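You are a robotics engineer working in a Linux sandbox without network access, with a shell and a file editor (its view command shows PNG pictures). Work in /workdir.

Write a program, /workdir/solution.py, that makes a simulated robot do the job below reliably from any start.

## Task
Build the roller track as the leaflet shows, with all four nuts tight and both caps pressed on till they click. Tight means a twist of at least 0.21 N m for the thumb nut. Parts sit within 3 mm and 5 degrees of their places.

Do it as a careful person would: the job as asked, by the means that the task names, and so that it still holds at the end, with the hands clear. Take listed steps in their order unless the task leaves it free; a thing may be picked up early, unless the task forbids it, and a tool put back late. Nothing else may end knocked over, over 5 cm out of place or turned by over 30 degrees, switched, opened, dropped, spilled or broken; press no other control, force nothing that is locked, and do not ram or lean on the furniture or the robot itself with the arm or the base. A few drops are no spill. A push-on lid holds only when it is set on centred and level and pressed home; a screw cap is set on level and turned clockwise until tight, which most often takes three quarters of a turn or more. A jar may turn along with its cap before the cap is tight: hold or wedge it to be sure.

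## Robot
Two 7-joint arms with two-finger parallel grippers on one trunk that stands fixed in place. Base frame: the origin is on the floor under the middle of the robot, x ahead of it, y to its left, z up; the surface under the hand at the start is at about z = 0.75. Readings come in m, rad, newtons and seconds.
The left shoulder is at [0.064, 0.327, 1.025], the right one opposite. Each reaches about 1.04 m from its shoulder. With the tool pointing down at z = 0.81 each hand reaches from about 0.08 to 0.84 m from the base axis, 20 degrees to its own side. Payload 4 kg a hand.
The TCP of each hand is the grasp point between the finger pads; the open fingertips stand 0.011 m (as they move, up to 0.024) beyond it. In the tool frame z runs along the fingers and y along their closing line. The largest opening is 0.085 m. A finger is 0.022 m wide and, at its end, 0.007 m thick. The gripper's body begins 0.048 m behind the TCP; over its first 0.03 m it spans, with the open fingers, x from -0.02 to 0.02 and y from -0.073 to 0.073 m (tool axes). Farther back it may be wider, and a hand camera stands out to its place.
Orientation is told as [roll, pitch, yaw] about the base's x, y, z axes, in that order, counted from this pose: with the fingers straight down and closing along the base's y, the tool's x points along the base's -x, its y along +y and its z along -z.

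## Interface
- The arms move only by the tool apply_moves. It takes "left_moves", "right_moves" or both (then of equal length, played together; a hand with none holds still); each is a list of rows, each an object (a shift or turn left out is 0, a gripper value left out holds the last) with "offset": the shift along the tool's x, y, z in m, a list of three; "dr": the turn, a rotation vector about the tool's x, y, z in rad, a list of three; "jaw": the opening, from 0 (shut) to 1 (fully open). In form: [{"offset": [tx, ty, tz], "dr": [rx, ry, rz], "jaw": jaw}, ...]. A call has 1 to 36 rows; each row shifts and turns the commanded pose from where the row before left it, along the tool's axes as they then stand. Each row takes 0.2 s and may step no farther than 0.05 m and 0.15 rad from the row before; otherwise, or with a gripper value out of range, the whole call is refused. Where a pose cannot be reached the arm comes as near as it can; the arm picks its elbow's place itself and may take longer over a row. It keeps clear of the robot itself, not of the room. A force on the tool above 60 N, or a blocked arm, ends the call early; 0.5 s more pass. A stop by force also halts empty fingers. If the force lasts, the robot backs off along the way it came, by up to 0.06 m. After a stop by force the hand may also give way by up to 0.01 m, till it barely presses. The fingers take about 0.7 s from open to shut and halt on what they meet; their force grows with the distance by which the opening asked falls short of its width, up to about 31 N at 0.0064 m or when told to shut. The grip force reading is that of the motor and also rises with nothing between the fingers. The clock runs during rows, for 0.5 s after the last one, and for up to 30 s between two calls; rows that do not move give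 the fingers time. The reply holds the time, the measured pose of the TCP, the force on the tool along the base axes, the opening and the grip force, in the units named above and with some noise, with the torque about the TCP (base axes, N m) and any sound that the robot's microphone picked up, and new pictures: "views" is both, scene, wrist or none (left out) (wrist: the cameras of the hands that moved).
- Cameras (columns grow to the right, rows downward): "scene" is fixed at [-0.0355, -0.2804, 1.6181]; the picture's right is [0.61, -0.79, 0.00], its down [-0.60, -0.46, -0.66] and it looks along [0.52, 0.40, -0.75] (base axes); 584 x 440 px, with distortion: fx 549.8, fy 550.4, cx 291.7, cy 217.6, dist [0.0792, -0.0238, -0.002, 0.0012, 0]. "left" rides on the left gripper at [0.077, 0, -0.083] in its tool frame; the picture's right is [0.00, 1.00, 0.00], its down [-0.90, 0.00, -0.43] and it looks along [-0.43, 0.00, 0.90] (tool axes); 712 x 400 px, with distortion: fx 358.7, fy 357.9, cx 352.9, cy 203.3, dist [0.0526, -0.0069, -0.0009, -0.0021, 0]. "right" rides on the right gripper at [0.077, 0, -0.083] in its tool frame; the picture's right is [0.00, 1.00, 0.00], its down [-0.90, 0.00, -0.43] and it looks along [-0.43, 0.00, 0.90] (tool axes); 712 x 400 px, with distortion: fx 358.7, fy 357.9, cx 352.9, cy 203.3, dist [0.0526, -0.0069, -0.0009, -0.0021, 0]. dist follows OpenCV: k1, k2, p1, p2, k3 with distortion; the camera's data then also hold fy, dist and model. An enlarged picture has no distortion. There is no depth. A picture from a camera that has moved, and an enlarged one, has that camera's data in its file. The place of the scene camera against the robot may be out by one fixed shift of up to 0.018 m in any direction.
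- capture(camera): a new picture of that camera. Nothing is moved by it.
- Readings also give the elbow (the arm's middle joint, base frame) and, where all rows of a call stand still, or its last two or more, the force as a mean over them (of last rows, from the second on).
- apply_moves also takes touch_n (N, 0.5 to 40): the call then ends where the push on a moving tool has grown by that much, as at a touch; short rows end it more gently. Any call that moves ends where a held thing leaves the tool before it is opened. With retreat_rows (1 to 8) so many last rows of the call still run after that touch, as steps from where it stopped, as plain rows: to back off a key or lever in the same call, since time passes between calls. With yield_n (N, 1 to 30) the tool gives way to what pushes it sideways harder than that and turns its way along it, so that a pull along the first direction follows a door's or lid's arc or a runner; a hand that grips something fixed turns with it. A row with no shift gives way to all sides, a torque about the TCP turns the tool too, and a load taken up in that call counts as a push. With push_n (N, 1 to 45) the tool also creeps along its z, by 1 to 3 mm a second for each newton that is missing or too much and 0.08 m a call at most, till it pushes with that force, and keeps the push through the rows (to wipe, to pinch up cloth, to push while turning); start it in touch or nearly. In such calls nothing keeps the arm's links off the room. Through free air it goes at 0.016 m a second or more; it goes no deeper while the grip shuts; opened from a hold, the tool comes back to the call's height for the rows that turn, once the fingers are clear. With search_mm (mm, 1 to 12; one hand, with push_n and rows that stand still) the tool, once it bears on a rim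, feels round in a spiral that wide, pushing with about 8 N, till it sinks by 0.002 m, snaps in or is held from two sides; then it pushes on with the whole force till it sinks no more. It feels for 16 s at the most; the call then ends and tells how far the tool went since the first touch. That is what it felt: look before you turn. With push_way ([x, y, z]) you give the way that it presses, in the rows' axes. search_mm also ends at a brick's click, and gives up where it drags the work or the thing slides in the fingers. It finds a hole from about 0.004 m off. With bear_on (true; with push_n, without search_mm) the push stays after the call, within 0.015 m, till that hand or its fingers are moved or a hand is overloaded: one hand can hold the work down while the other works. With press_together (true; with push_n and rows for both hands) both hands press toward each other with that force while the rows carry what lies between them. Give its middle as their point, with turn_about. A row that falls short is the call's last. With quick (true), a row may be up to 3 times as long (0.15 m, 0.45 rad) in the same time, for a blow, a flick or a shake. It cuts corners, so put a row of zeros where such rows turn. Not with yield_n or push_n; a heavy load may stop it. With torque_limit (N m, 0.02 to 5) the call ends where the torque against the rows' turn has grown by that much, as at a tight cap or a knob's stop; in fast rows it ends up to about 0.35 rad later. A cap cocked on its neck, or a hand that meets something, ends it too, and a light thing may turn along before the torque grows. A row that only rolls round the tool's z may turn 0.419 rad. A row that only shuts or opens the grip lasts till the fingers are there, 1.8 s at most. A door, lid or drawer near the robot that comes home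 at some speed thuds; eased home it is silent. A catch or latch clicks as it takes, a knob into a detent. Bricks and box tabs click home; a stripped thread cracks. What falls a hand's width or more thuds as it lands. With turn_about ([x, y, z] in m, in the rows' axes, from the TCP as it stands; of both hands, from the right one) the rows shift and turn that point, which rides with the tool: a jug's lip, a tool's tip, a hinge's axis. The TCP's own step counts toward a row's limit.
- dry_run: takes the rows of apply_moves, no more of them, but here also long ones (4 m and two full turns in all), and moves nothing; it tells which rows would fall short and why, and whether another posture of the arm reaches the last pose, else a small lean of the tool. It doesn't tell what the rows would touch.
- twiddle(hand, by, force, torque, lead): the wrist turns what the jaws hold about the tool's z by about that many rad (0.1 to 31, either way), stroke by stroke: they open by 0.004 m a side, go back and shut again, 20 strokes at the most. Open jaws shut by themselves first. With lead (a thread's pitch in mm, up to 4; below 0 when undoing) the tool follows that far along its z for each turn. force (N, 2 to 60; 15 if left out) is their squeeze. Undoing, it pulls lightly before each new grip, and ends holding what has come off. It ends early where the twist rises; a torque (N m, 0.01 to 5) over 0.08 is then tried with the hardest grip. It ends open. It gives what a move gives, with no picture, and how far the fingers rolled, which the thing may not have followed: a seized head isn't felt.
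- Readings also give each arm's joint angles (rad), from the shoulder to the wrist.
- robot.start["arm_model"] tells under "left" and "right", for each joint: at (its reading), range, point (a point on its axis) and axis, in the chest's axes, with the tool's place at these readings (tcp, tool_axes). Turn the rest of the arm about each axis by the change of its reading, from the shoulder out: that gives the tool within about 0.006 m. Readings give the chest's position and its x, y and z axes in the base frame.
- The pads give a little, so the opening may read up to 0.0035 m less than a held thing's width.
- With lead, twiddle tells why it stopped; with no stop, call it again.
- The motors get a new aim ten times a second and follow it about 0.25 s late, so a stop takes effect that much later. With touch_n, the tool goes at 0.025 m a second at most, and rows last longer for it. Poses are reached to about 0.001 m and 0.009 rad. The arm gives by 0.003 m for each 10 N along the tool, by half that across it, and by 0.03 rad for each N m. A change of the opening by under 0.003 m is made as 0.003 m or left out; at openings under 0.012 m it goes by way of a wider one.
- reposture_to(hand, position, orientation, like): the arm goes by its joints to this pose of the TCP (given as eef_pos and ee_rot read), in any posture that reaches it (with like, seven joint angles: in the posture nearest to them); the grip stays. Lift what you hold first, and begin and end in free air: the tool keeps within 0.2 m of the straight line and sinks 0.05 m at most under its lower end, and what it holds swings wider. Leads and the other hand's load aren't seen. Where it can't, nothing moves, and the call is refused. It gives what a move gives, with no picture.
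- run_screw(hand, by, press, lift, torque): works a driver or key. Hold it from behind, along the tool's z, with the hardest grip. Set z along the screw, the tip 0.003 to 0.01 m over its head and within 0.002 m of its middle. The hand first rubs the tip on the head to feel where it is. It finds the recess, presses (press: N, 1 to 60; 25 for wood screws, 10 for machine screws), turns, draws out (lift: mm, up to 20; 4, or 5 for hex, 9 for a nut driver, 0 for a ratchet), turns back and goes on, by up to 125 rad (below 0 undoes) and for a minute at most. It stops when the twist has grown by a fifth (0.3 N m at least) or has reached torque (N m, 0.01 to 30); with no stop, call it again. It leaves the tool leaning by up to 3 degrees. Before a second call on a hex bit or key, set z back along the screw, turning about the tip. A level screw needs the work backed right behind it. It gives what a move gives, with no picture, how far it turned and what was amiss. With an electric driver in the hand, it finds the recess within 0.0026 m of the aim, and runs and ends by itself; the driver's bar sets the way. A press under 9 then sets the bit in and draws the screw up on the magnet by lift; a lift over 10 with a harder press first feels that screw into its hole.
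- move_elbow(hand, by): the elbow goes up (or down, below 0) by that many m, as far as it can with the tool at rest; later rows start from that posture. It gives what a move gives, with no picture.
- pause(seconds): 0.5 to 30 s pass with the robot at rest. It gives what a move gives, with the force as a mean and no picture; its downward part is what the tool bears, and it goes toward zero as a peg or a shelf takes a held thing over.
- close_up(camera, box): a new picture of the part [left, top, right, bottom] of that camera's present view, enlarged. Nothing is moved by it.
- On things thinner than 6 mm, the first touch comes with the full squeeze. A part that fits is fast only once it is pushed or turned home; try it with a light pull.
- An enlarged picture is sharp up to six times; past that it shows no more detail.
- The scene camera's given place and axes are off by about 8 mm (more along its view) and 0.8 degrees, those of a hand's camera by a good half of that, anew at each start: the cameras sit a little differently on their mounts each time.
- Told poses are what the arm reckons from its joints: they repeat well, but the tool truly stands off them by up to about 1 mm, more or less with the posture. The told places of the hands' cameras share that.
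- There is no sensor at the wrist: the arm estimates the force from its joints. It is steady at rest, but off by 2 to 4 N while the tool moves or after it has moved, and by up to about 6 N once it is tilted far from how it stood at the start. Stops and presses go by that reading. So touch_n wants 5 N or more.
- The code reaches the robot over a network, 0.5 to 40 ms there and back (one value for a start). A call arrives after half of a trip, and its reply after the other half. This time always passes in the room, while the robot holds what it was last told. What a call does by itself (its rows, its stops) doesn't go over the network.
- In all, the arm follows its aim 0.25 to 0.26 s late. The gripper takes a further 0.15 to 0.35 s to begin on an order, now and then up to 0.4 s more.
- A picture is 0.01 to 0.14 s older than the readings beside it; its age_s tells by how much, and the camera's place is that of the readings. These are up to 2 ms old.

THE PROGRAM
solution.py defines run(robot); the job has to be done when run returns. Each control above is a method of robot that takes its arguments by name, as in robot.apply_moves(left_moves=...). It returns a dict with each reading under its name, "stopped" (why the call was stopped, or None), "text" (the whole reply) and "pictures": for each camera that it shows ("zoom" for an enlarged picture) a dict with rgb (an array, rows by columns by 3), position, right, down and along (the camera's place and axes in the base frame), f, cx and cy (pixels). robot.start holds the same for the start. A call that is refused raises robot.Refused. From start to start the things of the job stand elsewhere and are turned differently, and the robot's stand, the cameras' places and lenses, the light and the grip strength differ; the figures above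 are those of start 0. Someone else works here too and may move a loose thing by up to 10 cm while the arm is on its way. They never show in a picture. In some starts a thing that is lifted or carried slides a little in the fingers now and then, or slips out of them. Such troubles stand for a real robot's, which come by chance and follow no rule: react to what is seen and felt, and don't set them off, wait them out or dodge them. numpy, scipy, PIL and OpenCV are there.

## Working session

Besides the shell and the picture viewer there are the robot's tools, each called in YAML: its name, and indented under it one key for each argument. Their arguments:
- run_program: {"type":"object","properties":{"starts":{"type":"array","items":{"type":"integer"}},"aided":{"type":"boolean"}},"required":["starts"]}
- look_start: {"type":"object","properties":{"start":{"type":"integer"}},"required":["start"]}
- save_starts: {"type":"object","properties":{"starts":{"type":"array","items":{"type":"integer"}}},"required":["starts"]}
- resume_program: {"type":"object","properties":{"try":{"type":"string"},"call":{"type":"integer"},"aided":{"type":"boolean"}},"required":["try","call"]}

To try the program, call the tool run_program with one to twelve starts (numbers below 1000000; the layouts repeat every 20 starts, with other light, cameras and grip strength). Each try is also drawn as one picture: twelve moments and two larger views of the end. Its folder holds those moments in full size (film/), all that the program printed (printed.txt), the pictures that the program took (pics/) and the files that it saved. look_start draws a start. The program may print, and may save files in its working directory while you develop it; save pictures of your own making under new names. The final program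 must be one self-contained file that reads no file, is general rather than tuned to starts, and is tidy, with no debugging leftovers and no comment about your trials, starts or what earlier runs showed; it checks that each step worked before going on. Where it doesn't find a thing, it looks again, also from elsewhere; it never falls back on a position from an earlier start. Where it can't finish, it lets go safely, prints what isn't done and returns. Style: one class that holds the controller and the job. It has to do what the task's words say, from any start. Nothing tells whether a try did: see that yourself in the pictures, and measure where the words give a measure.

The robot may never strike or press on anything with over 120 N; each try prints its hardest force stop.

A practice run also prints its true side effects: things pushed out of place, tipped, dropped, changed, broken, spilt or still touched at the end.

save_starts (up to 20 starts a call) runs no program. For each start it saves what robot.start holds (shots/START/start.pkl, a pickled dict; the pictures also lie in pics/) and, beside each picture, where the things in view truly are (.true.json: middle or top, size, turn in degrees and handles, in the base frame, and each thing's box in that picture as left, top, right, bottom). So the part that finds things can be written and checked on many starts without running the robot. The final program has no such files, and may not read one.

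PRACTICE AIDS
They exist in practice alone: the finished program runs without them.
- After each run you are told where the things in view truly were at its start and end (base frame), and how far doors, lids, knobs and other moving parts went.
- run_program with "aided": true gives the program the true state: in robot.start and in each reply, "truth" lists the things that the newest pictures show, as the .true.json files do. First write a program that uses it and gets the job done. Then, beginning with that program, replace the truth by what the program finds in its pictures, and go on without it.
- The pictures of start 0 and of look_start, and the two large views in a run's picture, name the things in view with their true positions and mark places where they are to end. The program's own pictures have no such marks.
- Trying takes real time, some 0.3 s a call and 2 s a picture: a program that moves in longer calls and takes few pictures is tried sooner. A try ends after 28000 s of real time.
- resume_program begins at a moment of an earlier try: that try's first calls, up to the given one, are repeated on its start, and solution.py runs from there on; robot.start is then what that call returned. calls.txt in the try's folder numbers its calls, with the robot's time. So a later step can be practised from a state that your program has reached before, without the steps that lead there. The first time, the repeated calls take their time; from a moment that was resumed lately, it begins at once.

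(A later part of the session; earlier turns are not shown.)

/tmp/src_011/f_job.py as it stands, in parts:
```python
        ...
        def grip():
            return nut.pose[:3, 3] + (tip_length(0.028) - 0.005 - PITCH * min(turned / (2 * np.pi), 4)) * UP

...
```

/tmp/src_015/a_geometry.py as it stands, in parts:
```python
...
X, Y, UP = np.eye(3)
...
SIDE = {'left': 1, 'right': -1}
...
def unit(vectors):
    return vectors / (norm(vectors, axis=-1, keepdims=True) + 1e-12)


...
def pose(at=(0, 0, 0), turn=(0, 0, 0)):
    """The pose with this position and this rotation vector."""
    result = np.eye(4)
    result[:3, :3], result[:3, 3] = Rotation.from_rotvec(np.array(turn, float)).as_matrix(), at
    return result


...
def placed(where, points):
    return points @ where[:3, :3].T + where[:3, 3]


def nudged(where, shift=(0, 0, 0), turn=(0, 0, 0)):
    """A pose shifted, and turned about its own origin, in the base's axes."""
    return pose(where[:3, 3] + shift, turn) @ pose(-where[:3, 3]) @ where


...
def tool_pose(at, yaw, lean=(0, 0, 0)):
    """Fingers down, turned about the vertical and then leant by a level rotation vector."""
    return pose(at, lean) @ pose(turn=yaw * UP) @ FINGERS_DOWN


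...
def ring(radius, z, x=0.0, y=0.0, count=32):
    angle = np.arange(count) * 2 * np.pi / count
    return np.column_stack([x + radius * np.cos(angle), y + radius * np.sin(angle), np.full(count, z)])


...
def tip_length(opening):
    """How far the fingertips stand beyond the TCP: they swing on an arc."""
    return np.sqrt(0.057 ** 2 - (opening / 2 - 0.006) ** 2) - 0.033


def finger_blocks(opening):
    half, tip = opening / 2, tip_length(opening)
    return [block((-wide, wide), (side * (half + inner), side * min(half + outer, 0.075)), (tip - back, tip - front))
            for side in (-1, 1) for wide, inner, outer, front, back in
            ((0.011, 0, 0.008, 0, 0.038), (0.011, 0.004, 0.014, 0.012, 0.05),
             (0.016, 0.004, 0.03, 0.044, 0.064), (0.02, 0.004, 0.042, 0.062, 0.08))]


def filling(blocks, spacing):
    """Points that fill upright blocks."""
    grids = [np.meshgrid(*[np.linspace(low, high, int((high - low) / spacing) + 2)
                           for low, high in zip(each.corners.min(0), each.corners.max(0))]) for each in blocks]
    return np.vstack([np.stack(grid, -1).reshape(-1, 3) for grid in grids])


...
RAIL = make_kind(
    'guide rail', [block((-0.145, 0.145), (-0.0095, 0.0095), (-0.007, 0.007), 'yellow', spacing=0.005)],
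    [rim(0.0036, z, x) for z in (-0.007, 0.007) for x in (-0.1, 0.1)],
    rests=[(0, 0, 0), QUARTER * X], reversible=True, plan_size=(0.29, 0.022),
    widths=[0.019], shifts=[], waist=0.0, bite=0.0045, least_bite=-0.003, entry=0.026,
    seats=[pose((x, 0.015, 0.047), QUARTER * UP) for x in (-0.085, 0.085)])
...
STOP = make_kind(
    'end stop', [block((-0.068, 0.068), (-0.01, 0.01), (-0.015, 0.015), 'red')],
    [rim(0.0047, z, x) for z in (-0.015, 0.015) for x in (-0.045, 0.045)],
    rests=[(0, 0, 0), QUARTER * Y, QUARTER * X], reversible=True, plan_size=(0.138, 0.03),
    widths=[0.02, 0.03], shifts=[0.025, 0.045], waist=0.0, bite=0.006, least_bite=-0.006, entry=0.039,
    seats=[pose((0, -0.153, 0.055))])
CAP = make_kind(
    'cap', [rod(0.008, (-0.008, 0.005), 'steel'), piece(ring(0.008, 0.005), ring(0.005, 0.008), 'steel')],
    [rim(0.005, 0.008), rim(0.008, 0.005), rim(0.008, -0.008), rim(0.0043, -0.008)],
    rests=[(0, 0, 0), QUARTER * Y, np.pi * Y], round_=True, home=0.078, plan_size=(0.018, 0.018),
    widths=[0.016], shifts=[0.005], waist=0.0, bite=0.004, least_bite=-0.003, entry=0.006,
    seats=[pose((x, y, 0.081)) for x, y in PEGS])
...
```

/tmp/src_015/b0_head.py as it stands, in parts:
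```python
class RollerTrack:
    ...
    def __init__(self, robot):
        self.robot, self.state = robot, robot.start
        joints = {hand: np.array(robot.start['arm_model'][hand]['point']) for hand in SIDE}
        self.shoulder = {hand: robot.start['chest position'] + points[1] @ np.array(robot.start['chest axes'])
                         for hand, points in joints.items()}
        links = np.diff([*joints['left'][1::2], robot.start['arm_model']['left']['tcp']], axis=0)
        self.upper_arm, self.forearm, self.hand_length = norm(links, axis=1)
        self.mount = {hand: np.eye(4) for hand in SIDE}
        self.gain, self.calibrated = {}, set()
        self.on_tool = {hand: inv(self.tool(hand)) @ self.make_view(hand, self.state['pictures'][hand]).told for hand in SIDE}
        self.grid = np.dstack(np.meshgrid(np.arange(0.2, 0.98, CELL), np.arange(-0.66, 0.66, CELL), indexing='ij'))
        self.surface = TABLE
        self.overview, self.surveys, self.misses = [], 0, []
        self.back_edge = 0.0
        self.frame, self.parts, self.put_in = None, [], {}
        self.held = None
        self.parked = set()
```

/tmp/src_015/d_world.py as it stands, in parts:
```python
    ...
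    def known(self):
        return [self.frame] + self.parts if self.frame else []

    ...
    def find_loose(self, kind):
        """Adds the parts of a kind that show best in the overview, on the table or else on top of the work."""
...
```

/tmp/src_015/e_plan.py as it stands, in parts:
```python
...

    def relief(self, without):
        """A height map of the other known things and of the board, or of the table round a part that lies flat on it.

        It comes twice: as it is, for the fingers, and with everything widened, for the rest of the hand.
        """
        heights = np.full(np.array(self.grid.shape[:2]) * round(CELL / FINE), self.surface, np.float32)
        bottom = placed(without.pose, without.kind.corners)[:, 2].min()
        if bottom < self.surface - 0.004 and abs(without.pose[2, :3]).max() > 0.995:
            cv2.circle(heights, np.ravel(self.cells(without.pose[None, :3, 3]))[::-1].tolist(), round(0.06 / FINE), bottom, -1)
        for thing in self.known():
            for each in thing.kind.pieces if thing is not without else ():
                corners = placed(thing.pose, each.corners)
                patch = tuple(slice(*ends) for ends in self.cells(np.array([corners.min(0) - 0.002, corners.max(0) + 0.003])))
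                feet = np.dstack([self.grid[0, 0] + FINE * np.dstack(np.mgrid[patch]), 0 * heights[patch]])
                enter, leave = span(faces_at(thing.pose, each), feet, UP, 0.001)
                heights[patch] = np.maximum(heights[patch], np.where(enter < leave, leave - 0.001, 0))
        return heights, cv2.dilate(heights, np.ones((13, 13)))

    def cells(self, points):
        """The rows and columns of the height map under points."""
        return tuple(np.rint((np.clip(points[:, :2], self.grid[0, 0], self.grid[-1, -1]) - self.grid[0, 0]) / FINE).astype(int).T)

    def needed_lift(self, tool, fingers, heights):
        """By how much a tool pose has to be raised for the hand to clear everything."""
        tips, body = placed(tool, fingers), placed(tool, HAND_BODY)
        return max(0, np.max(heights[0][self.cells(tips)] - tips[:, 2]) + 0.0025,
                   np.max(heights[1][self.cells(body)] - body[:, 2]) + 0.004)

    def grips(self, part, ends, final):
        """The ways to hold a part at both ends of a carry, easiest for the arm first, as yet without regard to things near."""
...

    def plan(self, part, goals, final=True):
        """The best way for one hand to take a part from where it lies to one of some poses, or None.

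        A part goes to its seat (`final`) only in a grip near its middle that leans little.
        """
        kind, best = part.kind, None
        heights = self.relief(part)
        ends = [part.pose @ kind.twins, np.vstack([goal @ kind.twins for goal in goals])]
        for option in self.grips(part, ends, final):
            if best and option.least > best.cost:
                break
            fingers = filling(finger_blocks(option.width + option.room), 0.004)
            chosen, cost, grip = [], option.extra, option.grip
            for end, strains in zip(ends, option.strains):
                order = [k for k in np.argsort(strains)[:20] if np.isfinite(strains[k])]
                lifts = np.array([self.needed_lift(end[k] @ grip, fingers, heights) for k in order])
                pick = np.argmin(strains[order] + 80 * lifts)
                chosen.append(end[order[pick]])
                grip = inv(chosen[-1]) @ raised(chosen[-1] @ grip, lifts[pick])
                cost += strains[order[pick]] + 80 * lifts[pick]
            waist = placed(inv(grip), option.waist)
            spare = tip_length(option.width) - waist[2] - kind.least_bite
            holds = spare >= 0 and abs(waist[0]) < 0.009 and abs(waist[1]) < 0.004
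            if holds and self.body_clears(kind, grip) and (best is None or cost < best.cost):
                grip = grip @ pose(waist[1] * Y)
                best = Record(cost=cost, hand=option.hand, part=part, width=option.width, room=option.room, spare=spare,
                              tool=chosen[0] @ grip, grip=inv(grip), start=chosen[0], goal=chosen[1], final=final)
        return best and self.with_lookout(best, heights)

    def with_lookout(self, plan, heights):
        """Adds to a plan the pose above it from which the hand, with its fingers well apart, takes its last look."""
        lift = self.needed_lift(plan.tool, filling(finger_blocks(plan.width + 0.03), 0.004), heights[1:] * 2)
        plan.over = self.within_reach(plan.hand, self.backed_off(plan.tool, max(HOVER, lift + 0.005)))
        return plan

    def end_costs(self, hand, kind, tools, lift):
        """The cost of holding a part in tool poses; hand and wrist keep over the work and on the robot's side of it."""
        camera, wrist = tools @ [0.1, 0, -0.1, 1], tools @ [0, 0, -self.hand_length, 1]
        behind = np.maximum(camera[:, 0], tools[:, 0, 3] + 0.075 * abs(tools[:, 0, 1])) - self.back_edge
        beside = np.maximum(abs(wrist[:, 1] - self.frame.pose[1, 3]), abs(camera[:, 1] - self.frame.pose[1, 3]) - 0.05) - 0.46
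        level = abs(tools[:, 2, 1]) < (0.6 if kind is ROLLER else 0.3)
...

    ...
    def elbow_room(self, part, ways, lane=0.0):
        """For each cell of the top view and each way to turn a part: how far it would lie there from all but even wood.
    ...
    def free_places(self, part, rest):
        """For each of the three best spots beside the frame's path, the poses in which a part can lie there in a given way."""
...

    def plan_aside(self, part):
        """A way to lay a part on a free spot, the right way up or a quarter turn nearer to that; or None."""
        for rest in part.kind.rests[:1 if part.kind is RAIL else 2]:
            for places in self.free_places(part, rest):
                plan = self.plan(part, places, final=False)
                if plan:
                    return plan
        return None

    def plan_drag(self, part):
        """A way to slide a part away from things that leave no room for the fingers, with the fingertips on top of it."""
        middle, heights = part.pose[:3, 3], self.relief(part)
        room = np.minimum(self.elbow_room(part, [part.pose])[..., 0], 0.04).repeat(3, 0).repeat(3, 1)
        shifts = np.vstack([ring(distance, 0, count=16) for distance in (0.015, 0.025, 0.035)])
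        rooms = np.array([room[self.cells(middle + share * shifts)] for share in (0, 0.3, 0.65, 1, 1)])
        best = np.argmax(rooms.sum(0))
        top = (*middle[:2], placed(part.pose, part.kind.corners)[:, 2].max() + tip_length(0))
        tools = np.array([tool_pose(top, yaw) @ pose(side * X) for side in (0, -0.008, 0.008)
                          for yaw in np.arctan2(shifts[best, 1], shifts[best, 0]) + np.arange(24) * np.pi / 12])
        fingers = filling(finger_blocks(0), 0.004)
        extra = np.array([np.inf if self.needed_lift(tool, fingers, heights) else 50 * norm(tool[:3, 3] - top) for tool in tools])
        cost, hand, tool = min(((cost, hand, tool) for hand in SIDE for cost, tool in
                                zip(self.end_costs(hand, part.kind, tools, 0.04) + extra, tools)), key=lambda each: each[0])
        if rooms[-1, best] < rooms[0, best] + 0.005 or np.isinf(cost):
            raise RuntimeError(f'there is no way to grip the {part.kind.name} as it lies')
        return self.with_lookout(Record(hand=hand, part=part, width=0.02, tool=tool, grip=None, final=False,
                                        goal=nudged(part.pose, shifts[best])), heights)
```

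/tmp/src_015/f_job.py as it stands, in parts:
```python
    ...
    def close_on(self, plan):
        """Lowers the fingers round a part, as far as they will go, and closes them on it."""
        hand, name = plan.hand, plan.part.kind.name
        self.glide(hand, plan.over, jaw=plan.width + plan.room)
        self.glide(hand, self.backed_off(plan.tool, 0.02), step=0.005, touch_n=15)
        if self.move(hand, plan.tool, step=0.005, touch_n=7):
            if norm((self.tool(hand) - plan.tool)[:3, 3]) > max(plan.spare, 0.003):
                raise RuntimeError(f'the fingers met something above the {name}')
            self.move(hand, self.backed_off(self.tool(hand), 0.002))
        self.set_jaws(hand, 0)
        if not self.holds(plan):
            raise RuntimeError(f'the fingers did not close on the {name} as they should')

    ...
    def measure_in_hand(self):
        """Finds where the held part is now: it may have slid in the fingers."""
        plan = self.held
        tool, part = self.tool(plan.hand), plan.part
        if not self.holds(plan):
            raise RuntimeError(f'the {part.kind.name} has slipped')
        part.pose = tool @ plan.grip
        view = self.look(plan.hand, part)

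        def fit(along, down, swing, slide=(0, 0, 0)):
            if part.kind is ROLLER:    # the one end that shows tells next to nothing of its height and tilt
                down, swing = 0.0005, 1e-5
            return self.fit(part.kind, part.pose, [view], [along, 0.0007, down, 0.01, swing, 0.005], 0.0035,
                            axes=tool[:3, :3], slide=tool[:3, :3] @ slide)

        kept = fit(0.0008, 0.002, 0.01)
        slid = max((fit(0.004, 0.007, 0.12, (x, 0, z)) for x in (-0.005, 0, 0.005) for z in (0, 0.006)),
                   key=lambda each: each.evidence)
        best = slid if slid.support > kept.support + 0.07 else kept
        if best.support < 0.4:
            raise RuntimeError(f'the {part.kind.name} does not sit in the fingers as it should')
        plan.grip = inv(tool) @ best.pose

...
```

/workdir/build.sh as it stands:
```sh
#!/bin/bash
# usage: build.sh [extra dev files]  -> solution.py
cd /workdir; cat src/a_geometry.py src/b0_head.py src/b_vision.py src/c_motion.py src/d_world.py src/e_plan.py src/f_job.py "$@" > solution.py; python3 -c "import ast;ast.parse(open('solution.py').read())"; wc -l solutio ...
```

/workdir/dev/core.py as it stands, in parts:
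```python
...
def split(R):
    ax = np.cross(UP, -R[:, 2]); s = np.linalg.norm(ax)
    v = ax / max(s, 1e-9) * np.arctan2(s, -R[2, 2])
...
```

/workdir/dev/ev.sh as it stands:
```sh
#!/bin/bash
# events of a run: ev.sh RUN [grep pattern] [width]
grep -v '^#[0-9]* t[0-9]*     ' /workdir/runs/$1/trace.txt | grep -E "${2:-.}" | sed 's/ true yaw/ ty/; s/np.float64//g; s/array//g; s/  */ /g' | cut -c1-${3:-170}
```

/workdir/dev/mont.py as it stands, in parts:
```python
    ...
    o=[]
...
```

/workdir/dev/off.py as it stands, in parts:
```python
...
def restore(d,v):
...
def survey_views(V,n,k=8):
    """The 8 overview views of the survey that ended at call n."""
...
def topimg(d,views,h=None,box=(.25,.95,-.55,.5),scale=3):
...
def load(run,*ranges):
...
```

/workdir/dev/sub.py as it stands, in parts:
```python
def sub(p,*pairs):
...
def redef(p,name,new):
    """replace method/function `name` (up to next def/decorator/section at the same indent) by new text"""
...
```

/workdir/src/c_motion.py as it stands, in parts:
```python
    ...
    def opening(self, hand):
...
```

```bash
cd /workdir; dev/ev.sh 016_start92 . 200 | awk '{n=substr($1,2)+0; if(n>=540&&n<=610)print}' | grep -v review | cut -c1-190 | head -30; dev/ev.sh 016_start90 . 200 | awk '{n=substr($1,2)+0; if(n>=590&&n<=840)print}' | grep -v review | cut -c1-170 | uniq -c | head -60
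```

```text
#544 t980 TROUBLE INJECTED drop of end stop row 2
#573 t1015 survey frame [ 0.6094 -0.0245 0.7574] z[0. 0. 1.] x[ 1. -0.001] err [-0.6 0.5 -0.1] ty -90.0 tilt 0 [('rolle', []), ('guide', []), ('thumb', []), ('end s', [0.88]), ('cap', [0.74,
#573 t1015 loose [('stop', [0.844, -0.368, 0.759], [-0.0, 1.0, -0.0])]
#573 t1015 plan end stop {} 2.1s None
#573 t1015 plan end stop {} 2.2s None
#573 t1015 plan end stop {'final': False} 2.3s None
#573 t1015 plan end stop {'final': False} 2.3s None
#573 t1015 plan end stop {'final': False} 2.7s None
#573 t1015 plan end stop {'final': False} 2.7s None
#573 t1015 plan end stop {'final': False} 3.2s None
#573 t1015 plan end stop {'final': False} 3.8s None
#573 t1015 TROUBLE there is no way to grip the end stop as it lies
#603 t1076 survey frame [ 0.6097 -0.0245 0.7574] z[0. 0. 1.] x[ 1. -0.001] err [-0.3 0.5 -0.1] ty -90.0 tilt 0 [('rolle', []), ('guide', []), ('thumb', []), ('end s', [0.8]), ('cap', [0.75, 
#603 t1076 loose [('stop', [0.842, -0.367, 0.762], [-0.0, 1.0, -0.0])]
#603 t1076 plan end stop {} 1.3s None
#603 t1076 plan end stop {} 1.4s None
#603 t1076 plan end stop {'final': False} 1.3s None
#603 t1076 plan end stop {'final': False} 1.2s None
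#603 t1076 plan end stop {'final': False} 1.2s None
#603 t1076 plan end stop {'final': False} 1.2s None
#603 t1076 plan end stop {'final': False} 1.3s None
#603 t1076 plan end stop {'final': False} 1.4s None
#603 t1076 TROUBLE there is no way to grip the end stop as it lies
      1 #597 t1044 survey frame [0.5599 0.1242 0.7579] z[0. 0. 1.] x[ 1. -0.007] err [-0.1 -0.8 0.4] ty -90.0 tilt 0 [('rolle', []), ('guide', []), ('thumb', [0.52]), ('end s', [
      1 #597 t1044 loose [(' nut', [0.718, 0.176, 0.758], [-0.0, 0.0, -1.0])]
      1 #597 t1044 plan thumb nut {} 0.7s None
      1 #597 t1044 plan thumb nut {} 0.6s None
      1 #597 t1044 plan thumb nut {'final': False} 0.7s None
      2 #597 t1044 plan thumb nut {'final': False} 0.8s None
      1 #597 t1044 plan thumb nut {'final': False} 3.0s None
      1 #597 t1044 plan thumb nut {'final': False} 2.4s None
      1 #597 t1044 plan thumb nut {'final': False} 2.3s None
      1 #597 t1044 TROUBLE there is no way to grip the thumb nut as it lies
      1 #627 t1108 survey frame [0.5612 0.1248 0.7579] z[0. 0. 1.] x[ 1. -0.004] err [ 1.2 -0.2 0.4] ty -90.0 tilt 0 [('rolle', []), ('guide', []), ('thumb', [0.53]), ('end s', [
      1 #627 t1108 loose []
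      2 #627 t1108 plan thumb nut {} 0.2s ('left', 1.0, 'pick', ([53., -0., -0.]), 'place', ([150., 0., 0.]), 'grip', ([-0. , 0. , 19.4]), 0.011)
      1 #630 t1135 identify sup 0.64 [0.38 0.49 0.28 0.37] thumb nut [0.7197 0.1762 0.7551] z[0. 0. 1.] x[-0.464 -0.886] err [ 0.7 -0.8 -3.9] ty -74.0 tilt 178
      1 #630 t1135 TROUBLE the thumb nut is not where it was
      1 #661 t1172 survey frame [0.5596 0.1241 0.7579] z[0. 0. 1.] x[ 1. -0.005] err [-0.4 -0.9 0.4] ty -90.0 tilt 0 [('rolle', []), ('guide', []), ('thumb', [0.44]), ('end s', [
      1 #661 t1172 loose [(' nut', [0.718, 0.175, 0.759], [-0.0, 0.0, -1.0])]
      2 #661 t1172 plan thumb nut {} 0.4s None
      3 #661 t1172 plan thumb nut {'final': False} 0.4s None
      1 #661 t1172 plan thumb nut {'final': False} 1.4s None
      1 #661 t1172 plan thumb nut {'final': False} 1.1s None
      1 #661 t1172 plan thumb nut {'final': False} 1.3s None
      1 #661 t1172 TROUBLE there is no way to grip the thumb nut as it lies
      1 #691 t1233 survey frame [0.5585 0.1248 0.7579] z[0. 0. 1.] x[ 1. -0.006] err [-1.5 -0.2 0.4] ty -90.0 tilt 0 [('rolle', []), ('guide', []), ('thumb', [0.49]), ('end s', [
      1 #691 t1233 loose [(' nut', [0.718, 0.175, 0.758], [-0.0, 0.0, -1.0])]
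      2 #691 t1233 plan thumb nut {} 0.2s None
      3 #691 t1233 plan thumb nut {'final': False} 0.2s None
      1 #691 t1233 plan thumb nut {'final': False} 0.8s None
      1 #691 t1233 plan thumb nut {'final': False} 0.7s None
      1 #691 t1233 plan thumb nut {'final': False} 0.8s None
      1 #691 t1233 TROUBLE there is no way to grip the thumb nut as it lies
      1 #721 t1298 survey frame [0.5605 0.1241 0.7579] z[0. 0. 1.] x[ 1. -0.002] err [ 0.5 -0.9 0.4] ty -90.0 tilt 0 [('rolle', []), ('guide', []), ('thumb', [0.57]), ('end s', [
      1 #721 t1298 loose []
      2 #721 t1298 plan thumb nut {} 0.5s ('left', 1.35, 'pick', ([54., 0., -0.]), 'place', ([120., 0., 0.]), 'grip', ([ 0. , 0. , 19.4]), 0.011)
      1 #724 t1324 identify sup 0.64 [0.22 0.45 0.13 0.61] thumb nut [0.7187 0.1762 0.7586] z[ 0. 0. -1.] x[-0.889 -0.457] err [-0.3 -0.8 -0.4] ty -74.0 tilt 178
      1 #724 t1324 plan thumb nut {} 0.2s None
      3 #724 t1324 plan thumb nut {'final': False} 0.2s None
      1 #724 t1324 plan thumb nut {'final': False} 1.0s None
      1 #724 t1324 plan thumb nut {'final': False} 1.2s None
      1 #724 t1324 plan thumb nut {'final': False} 1.3s None
      1 #724 t1324 TROUBLE there is no way to grip the thumb nut as it lies
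      1 #755 t1367 survey frame [0.5595 0.1239 0.7579] z[0. 0. 1.] x[ 1. -0.003] err [-0.5 -1.1 0.4] ty -90.0 tilt 0 [('rolle', []), ('guide', []), ('thumb', [0.45]), ('end s', [
      1 #755 t1367 loose [(' nut', [0.718, 0.176, 0.757], [-0.0, 0.0, -1.0])]
      2 #755 t1367 plan thumb nut {} 0.2s None
      3 #755 t1367 plan thumb nut {'final': False} 0.2s None
      2 #755 t1367 plan thumb nut {'final': False} 0.7s None
      1 #755 t1367 plan thumb nut {'final': False} 0.8s None
      1 #755 t1367 TROUBLE there is no way to grip the thumb nut as it lies
      1 #785 t1427 survey frame [0.559 0.1238 0.7579] z[0. 0. 1.] x[ 1. -0.005] err [-1. -1.2 0.4] ty -90.0 tilt 0 [('rolle', []), ('guide', []), ('thumb', [0.46]), ('end s', [0.
      1 #785 t1427 loose [(' nut', [0.719, 0.175, 0.756], [-0.0, 0.0, -1.0])]
      2 #785 t1427 plan thumb nut {} 0.2s None
      3 #785 t1427 plan thumb nut {'final': False} 0.2s None
      1 #785 t1427 plan thumb nut {'final': False} 0.8s None
      1 #785 t1427 plan thumb nut {'final': False} 0.9s None
      1 #785 t1427 plan thumb nut {'final': False} 0.8s None
      1 #785 t1427 TROUBLE there is no way to grip the thumb nut as it lies
      1 #815 t1494 survey frame [0.5616 0.1246 0.7579] z[0. 0. 1.] x[ 1. -0.004] err [ 1.6 -0.4 0.4] ty -90.0 tilt 0 [('rolle', []), ('guide', []), ('thumb', [0.57]), ('end s', [
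      1 #815 t1494 loose []
      2 #815 t1494 plan thumb nut {} 0.2s ('left', 1.37, 'pick', ([57., 0., -0.]), 'place', ([120., 0., 0.]), 'grip', ([ 0. , -0. , 19.6]), 0.011)
      1 #818 t1517 identify sup 0.67 [0.33 0.55 0.24 0.44] thumb nut [0.7193 0.1763 0.7551] z[ 0. -0. 1.] x[ 0.094 -0.996] err [ 0.3 -0.7 -3.9] ty -74.0 tilt 178
```

```bash
cd /workdir; cat > /tmp/t.py <<'E'
exec(open('/workdir/dev/off.py').read())
d,V=load('016_start92',(545,573))
W=survey_views(V,573,12); restore(d,W[-1]); d.overview=W; d.back_edge=.72
d.put_in={}; d.parts=[p for p in d.parts if p.seat is not None]; d.p=lambda *a:None
for k in (STOP,CAP): d.find_loose(k)
p=[p for p in d.parts if p.kind is STOP][0]; print(p.pose.round(3))
for rest in STOP.rests:
    for pl in d.free_places(p,rest):
        ends=[p.pose@STOP.twins,np.vstack([g@STOP.twins for g in pl])]
        o=d.grips(p,ends,False); r=d.plan(p,pl,final=False)
        print(pl[0][:3,3].round(3),len(pl),len(o),o and (o[0].hand,round(o[0].least,2)),r and r.cost)
cv2.imwrite('/tmp/a.png',topimg(d,W,box=(.3,.97,-.6,.2),scale=4))
E
python3 /tmp/t.py
```

```text
[[ 0.108  0.     0.994  0.844]
 [ 0.994  0.    -0.108 -0.368]
 [-0.     1.    -0.     0.759]
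 [ 0.     0.     0.     1.   ]]
[ 0.521 -0.303  0.772] 12 0 [] None
[ 0.593 -0.294  0.772] 6 0 [] None
[ 0.554 -0.261  0.772] 4 0 [] None
[ 0.572 -0.3    0.825] 12 0 [] None
[ 0.521 -0.279  0.825] 12 0 [] None
[ 0.644 -0.27   0.825] 12 0 [] None
[ 0.521 -0.306  0.767] 12 0 [] None
[ 0.602 -0.291  0.767] 6 0 [] None
[ 0.557 -0.267  0.767] 4 0 [] None
```

View /tmp/a.png

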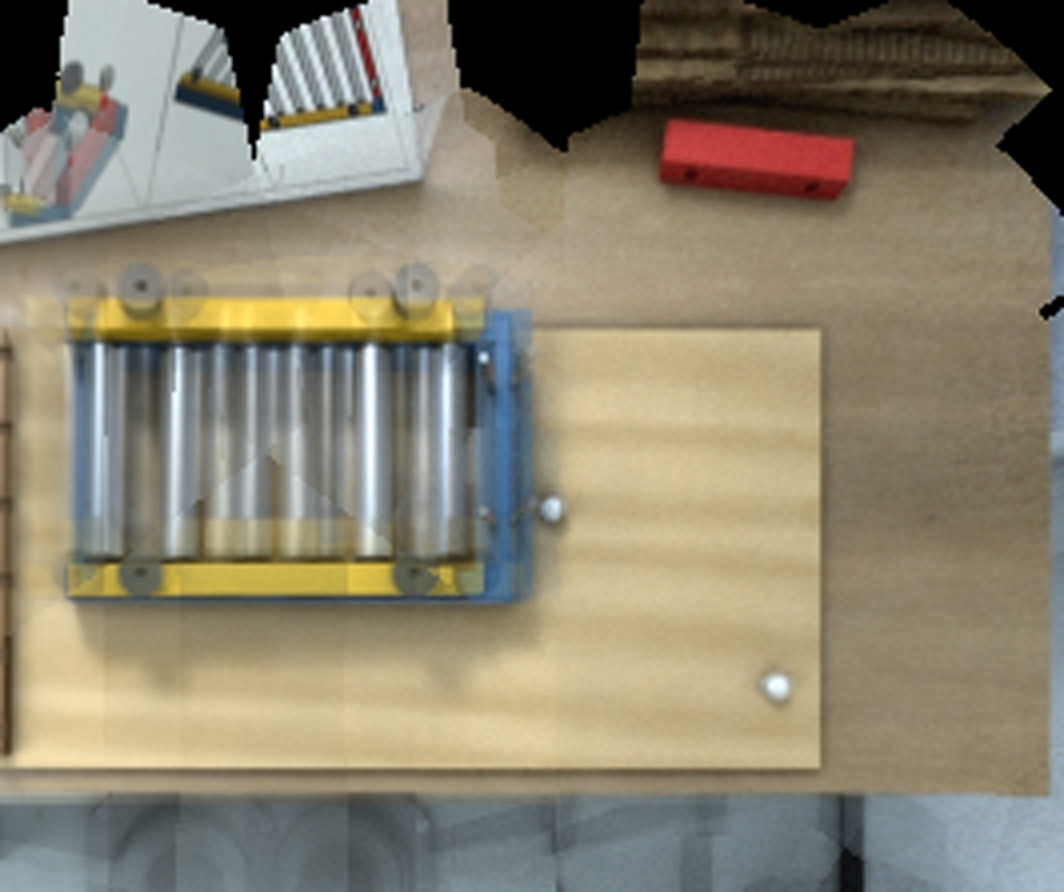

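```bash
cd /workdir; python3 - <<'E'
exec(open('/workdir/dev/sub.py').read())
sub('src/e_plan.py',
("    def relief(self, without):","    def relief(self, without, snags=()):"),
("        for thing in self.known():\n            for each in thing.kind.pieces if thing is not without","        for thing in [*self.known(), *snags]:\n            for each in thing.kind.pieces if thing is not without"),
('''    def plan(self, part, goals, final=True):
        """The best way for one hand to take a part from where it lies to one of some poses, or None.

        A part goes to its seat (`final`) only in a grip near its middle that leans little.
        """
        kind, best = part.kind, None
        heights = self.relief(part)
        ends = [part.pose @ kind.twins, np.vstack([goal @ kind.twins for goal in goals])]
''','''    def plan(self, part, goals, final=True, slant=0.0):
        """The best way for one hand to take a part from where it lies to one of some poses, or None.

        Over a seat (`final`) the hand leans little. With `slant`, the closing fingers tip a bar toward the robot.
        """
        kind, best = part.kind, None
        heights = self.relief(part, [snag for snag in self.snags if norm(snag.spot - part.pose[:3, 3]) < 0.006])
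        start = nudged(part.pose, turn=-slant * part.pose[1, 0] * part.pose[:3, 0])
        ends = [start @ kind.twins, np.vstack([goal @ kind.twins for goal in goals])]
'''))
redef('src/e_plan.py','plan_aside','''
    def plan_aside(self, part):
        """A way to lay a part on a free spot: the right way up, a quarter turn nearer to that, or as it is; or None."""
        kind = part.kind
        for slant, rest in product([0] if kind.round else [0, 0.27], kind.rests[:1 if kind is RAIL else 3]):
            for places in self.free_places(part, rest):
                plan = self.plan(part, places, final=False, slant=slant)
                if plan:
                    return plan
        return None
''')
redef('src/e_plan.py','plan_drag','''
    def plan_drag(self, part):
        """A way to slide a part away from things that leave no room for the fingers, with the fingertips on top of it.

        A rail that lies on its edge is drawn sideways by the very border of its top, so that it falls flat.
        """
        middle, heights = part.pose[:3, 3], self.relief(part)
        room = np.minimum(self.elbow_room(part, [part.pose])[..., 0], 0.04).repeat(3, 0).repeat(3, 1)
        topple = part.kind is RAIL and abs(part.pose[2, 2]) < 0.5
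        if topple:
            shifts = np.outer((-0.02, 0.02), unit(part.pose[:3, 2] * [1, 1, 0]))
            sides, yaws = [0], np.array([0, np.pi])
        else:
            shifts = np.vstack([ring(distance, 0, count=16) for distance in (0.015, 0.025, 0.035)])
            sides, yaws = [0, -0.008, 0.008], np.arange(24) * np.pi / 12
        rooms = np.array([room[self.cells(middle + share * shifts)] for share in (0, 0.3, 0.65, 1, 1)])
        best = np.argmax(rooms.sum(0))
        top = np.r_[middle[:2], placed(part.pose, part.kind.corners)[:, 2].max() + tip_length(0)]
        top += topple * 0.014 * unit(shifts[best])
        heading = np.arctan2(shifts[best, 1], shifts[best, 0])
        tools = np.array([tool_pose(top, heading + yaw) @ pose(side * X) for side in sides for yaw in yaws])
        fingers = filling(finger_blocks(0), 0.004)
        extra = [np.inf if self.needed_lift(tool, fingers, heights) else 50 * norm(tool[:3, 3] - top) for tool in tools]
        cost, hand, tool = min(((cost, hand, tool) for hand in SIDE for cost, tool in
                                zip(self.end_costs(hand, part.kind, tools, 0.04) + extra, tools)), key=lambda each: each[0])
        if np.isinf(cost) or (rooms[-1, best] < rooms[0, best] + 0.005 and not topple):
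            raise RuntimeError(f'there is no way to grip the {part.kind.name} as it lies')
        return self.with_lookout(Record(hand=hand, part=part, width=0.02, tool=tool, grip=None, final=False,
                                        goal=nudged(part.pose, shifts[best])), heights)
''')
sub('src/b0_head.py',("self.overview, self.surveys, self.misses = [], 0, []","self.overview, self.surveys, self.misses, self.snags = [], 0, [], []"))
sub('src/f_job.py',
('''            if norm((self.tool(hand) - plan.tool)[:3, 3]) > max(plan.spare, 0.003):
                raise''','''            if norm((self.tool(hand) - plan.tool)[:3, 3]) > max(plan.spare, 0.003):
                under_tips = Record(pieces=finger_blocks(self.opening(hand), beyond=True))
                self.snags.append(Record(kind=under_tips, pose=self.tool(hand), spot=plan.part.pose[:3, 3]))
                raise'''),
("best = slid if slid.support > kept.support + 0.07 else kept\n        if best.support < 0.4:","best = slid if slid.evidence > kept.evidence + 8 else kept\n        if max(slid.support, kept.support) < 0.4:"))
sub('src/f_job.py',('''                under_tips = Record(pieces=finger_blocks(self.opening(hand), beyond=True))
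                self.snags.append(Record(kind=under_tips, pose=self.tool(hand), spot=plan.part.pose[:3, 3]))
''','''                tips = Record(pieces=finger_blocks(self.opening(hand))[::4])    # something is just under one of them
                self.snags.append(Record(kind=tips, pose=self.tool(hand) @ pose(0.038 * UP), spot=plan.part.pose[:3, 3]))
'''))
E
cat > /tmp/t2.py <<'E'
exec(open('/tmp/t.py').read().split('for rest in')[0])
r=d.plan_aside(p); print(r and (r.hand,r.cost,r.tool.round(3),r.goal.round(2),r.grip[:3,3]))
E
python3 /tmp/t2.py
```

```text
[[ 0.108  0.     0.994  0.844]
 [ 0.994  0.    -0.108 -0.368]
 [-0.     1.    -0.     0.759]
 [ 0.     0.     0.     1.   ]]
('right', np.float64(9.130808335440285), array([[-0.039,  0.959,  0.282,  0.837],
       [ 0.875, -0.104,  0.472, -0.376],
       [ 0.482,  0.265, -0.835,  0.782],
       [ 0.   ,  0.   ,  0.   ,  1.   ]]), array([[ 0.  , -0.5 , -0.87,  0.57],
       [-0.  , -0.87,  0.5 , -0.3 ],
       [-1.  ,  0.  , -0.  ,  0.83],
       [ 0.  ,  0.  ,  0.  ,  1.  ]]), array([-0.0045,  0.    ,  0.0251]))
```

```bash
cd /workdir; ./build.sh dev/wrap.py dev/drops.py
```

```text
1364 solution.py
```

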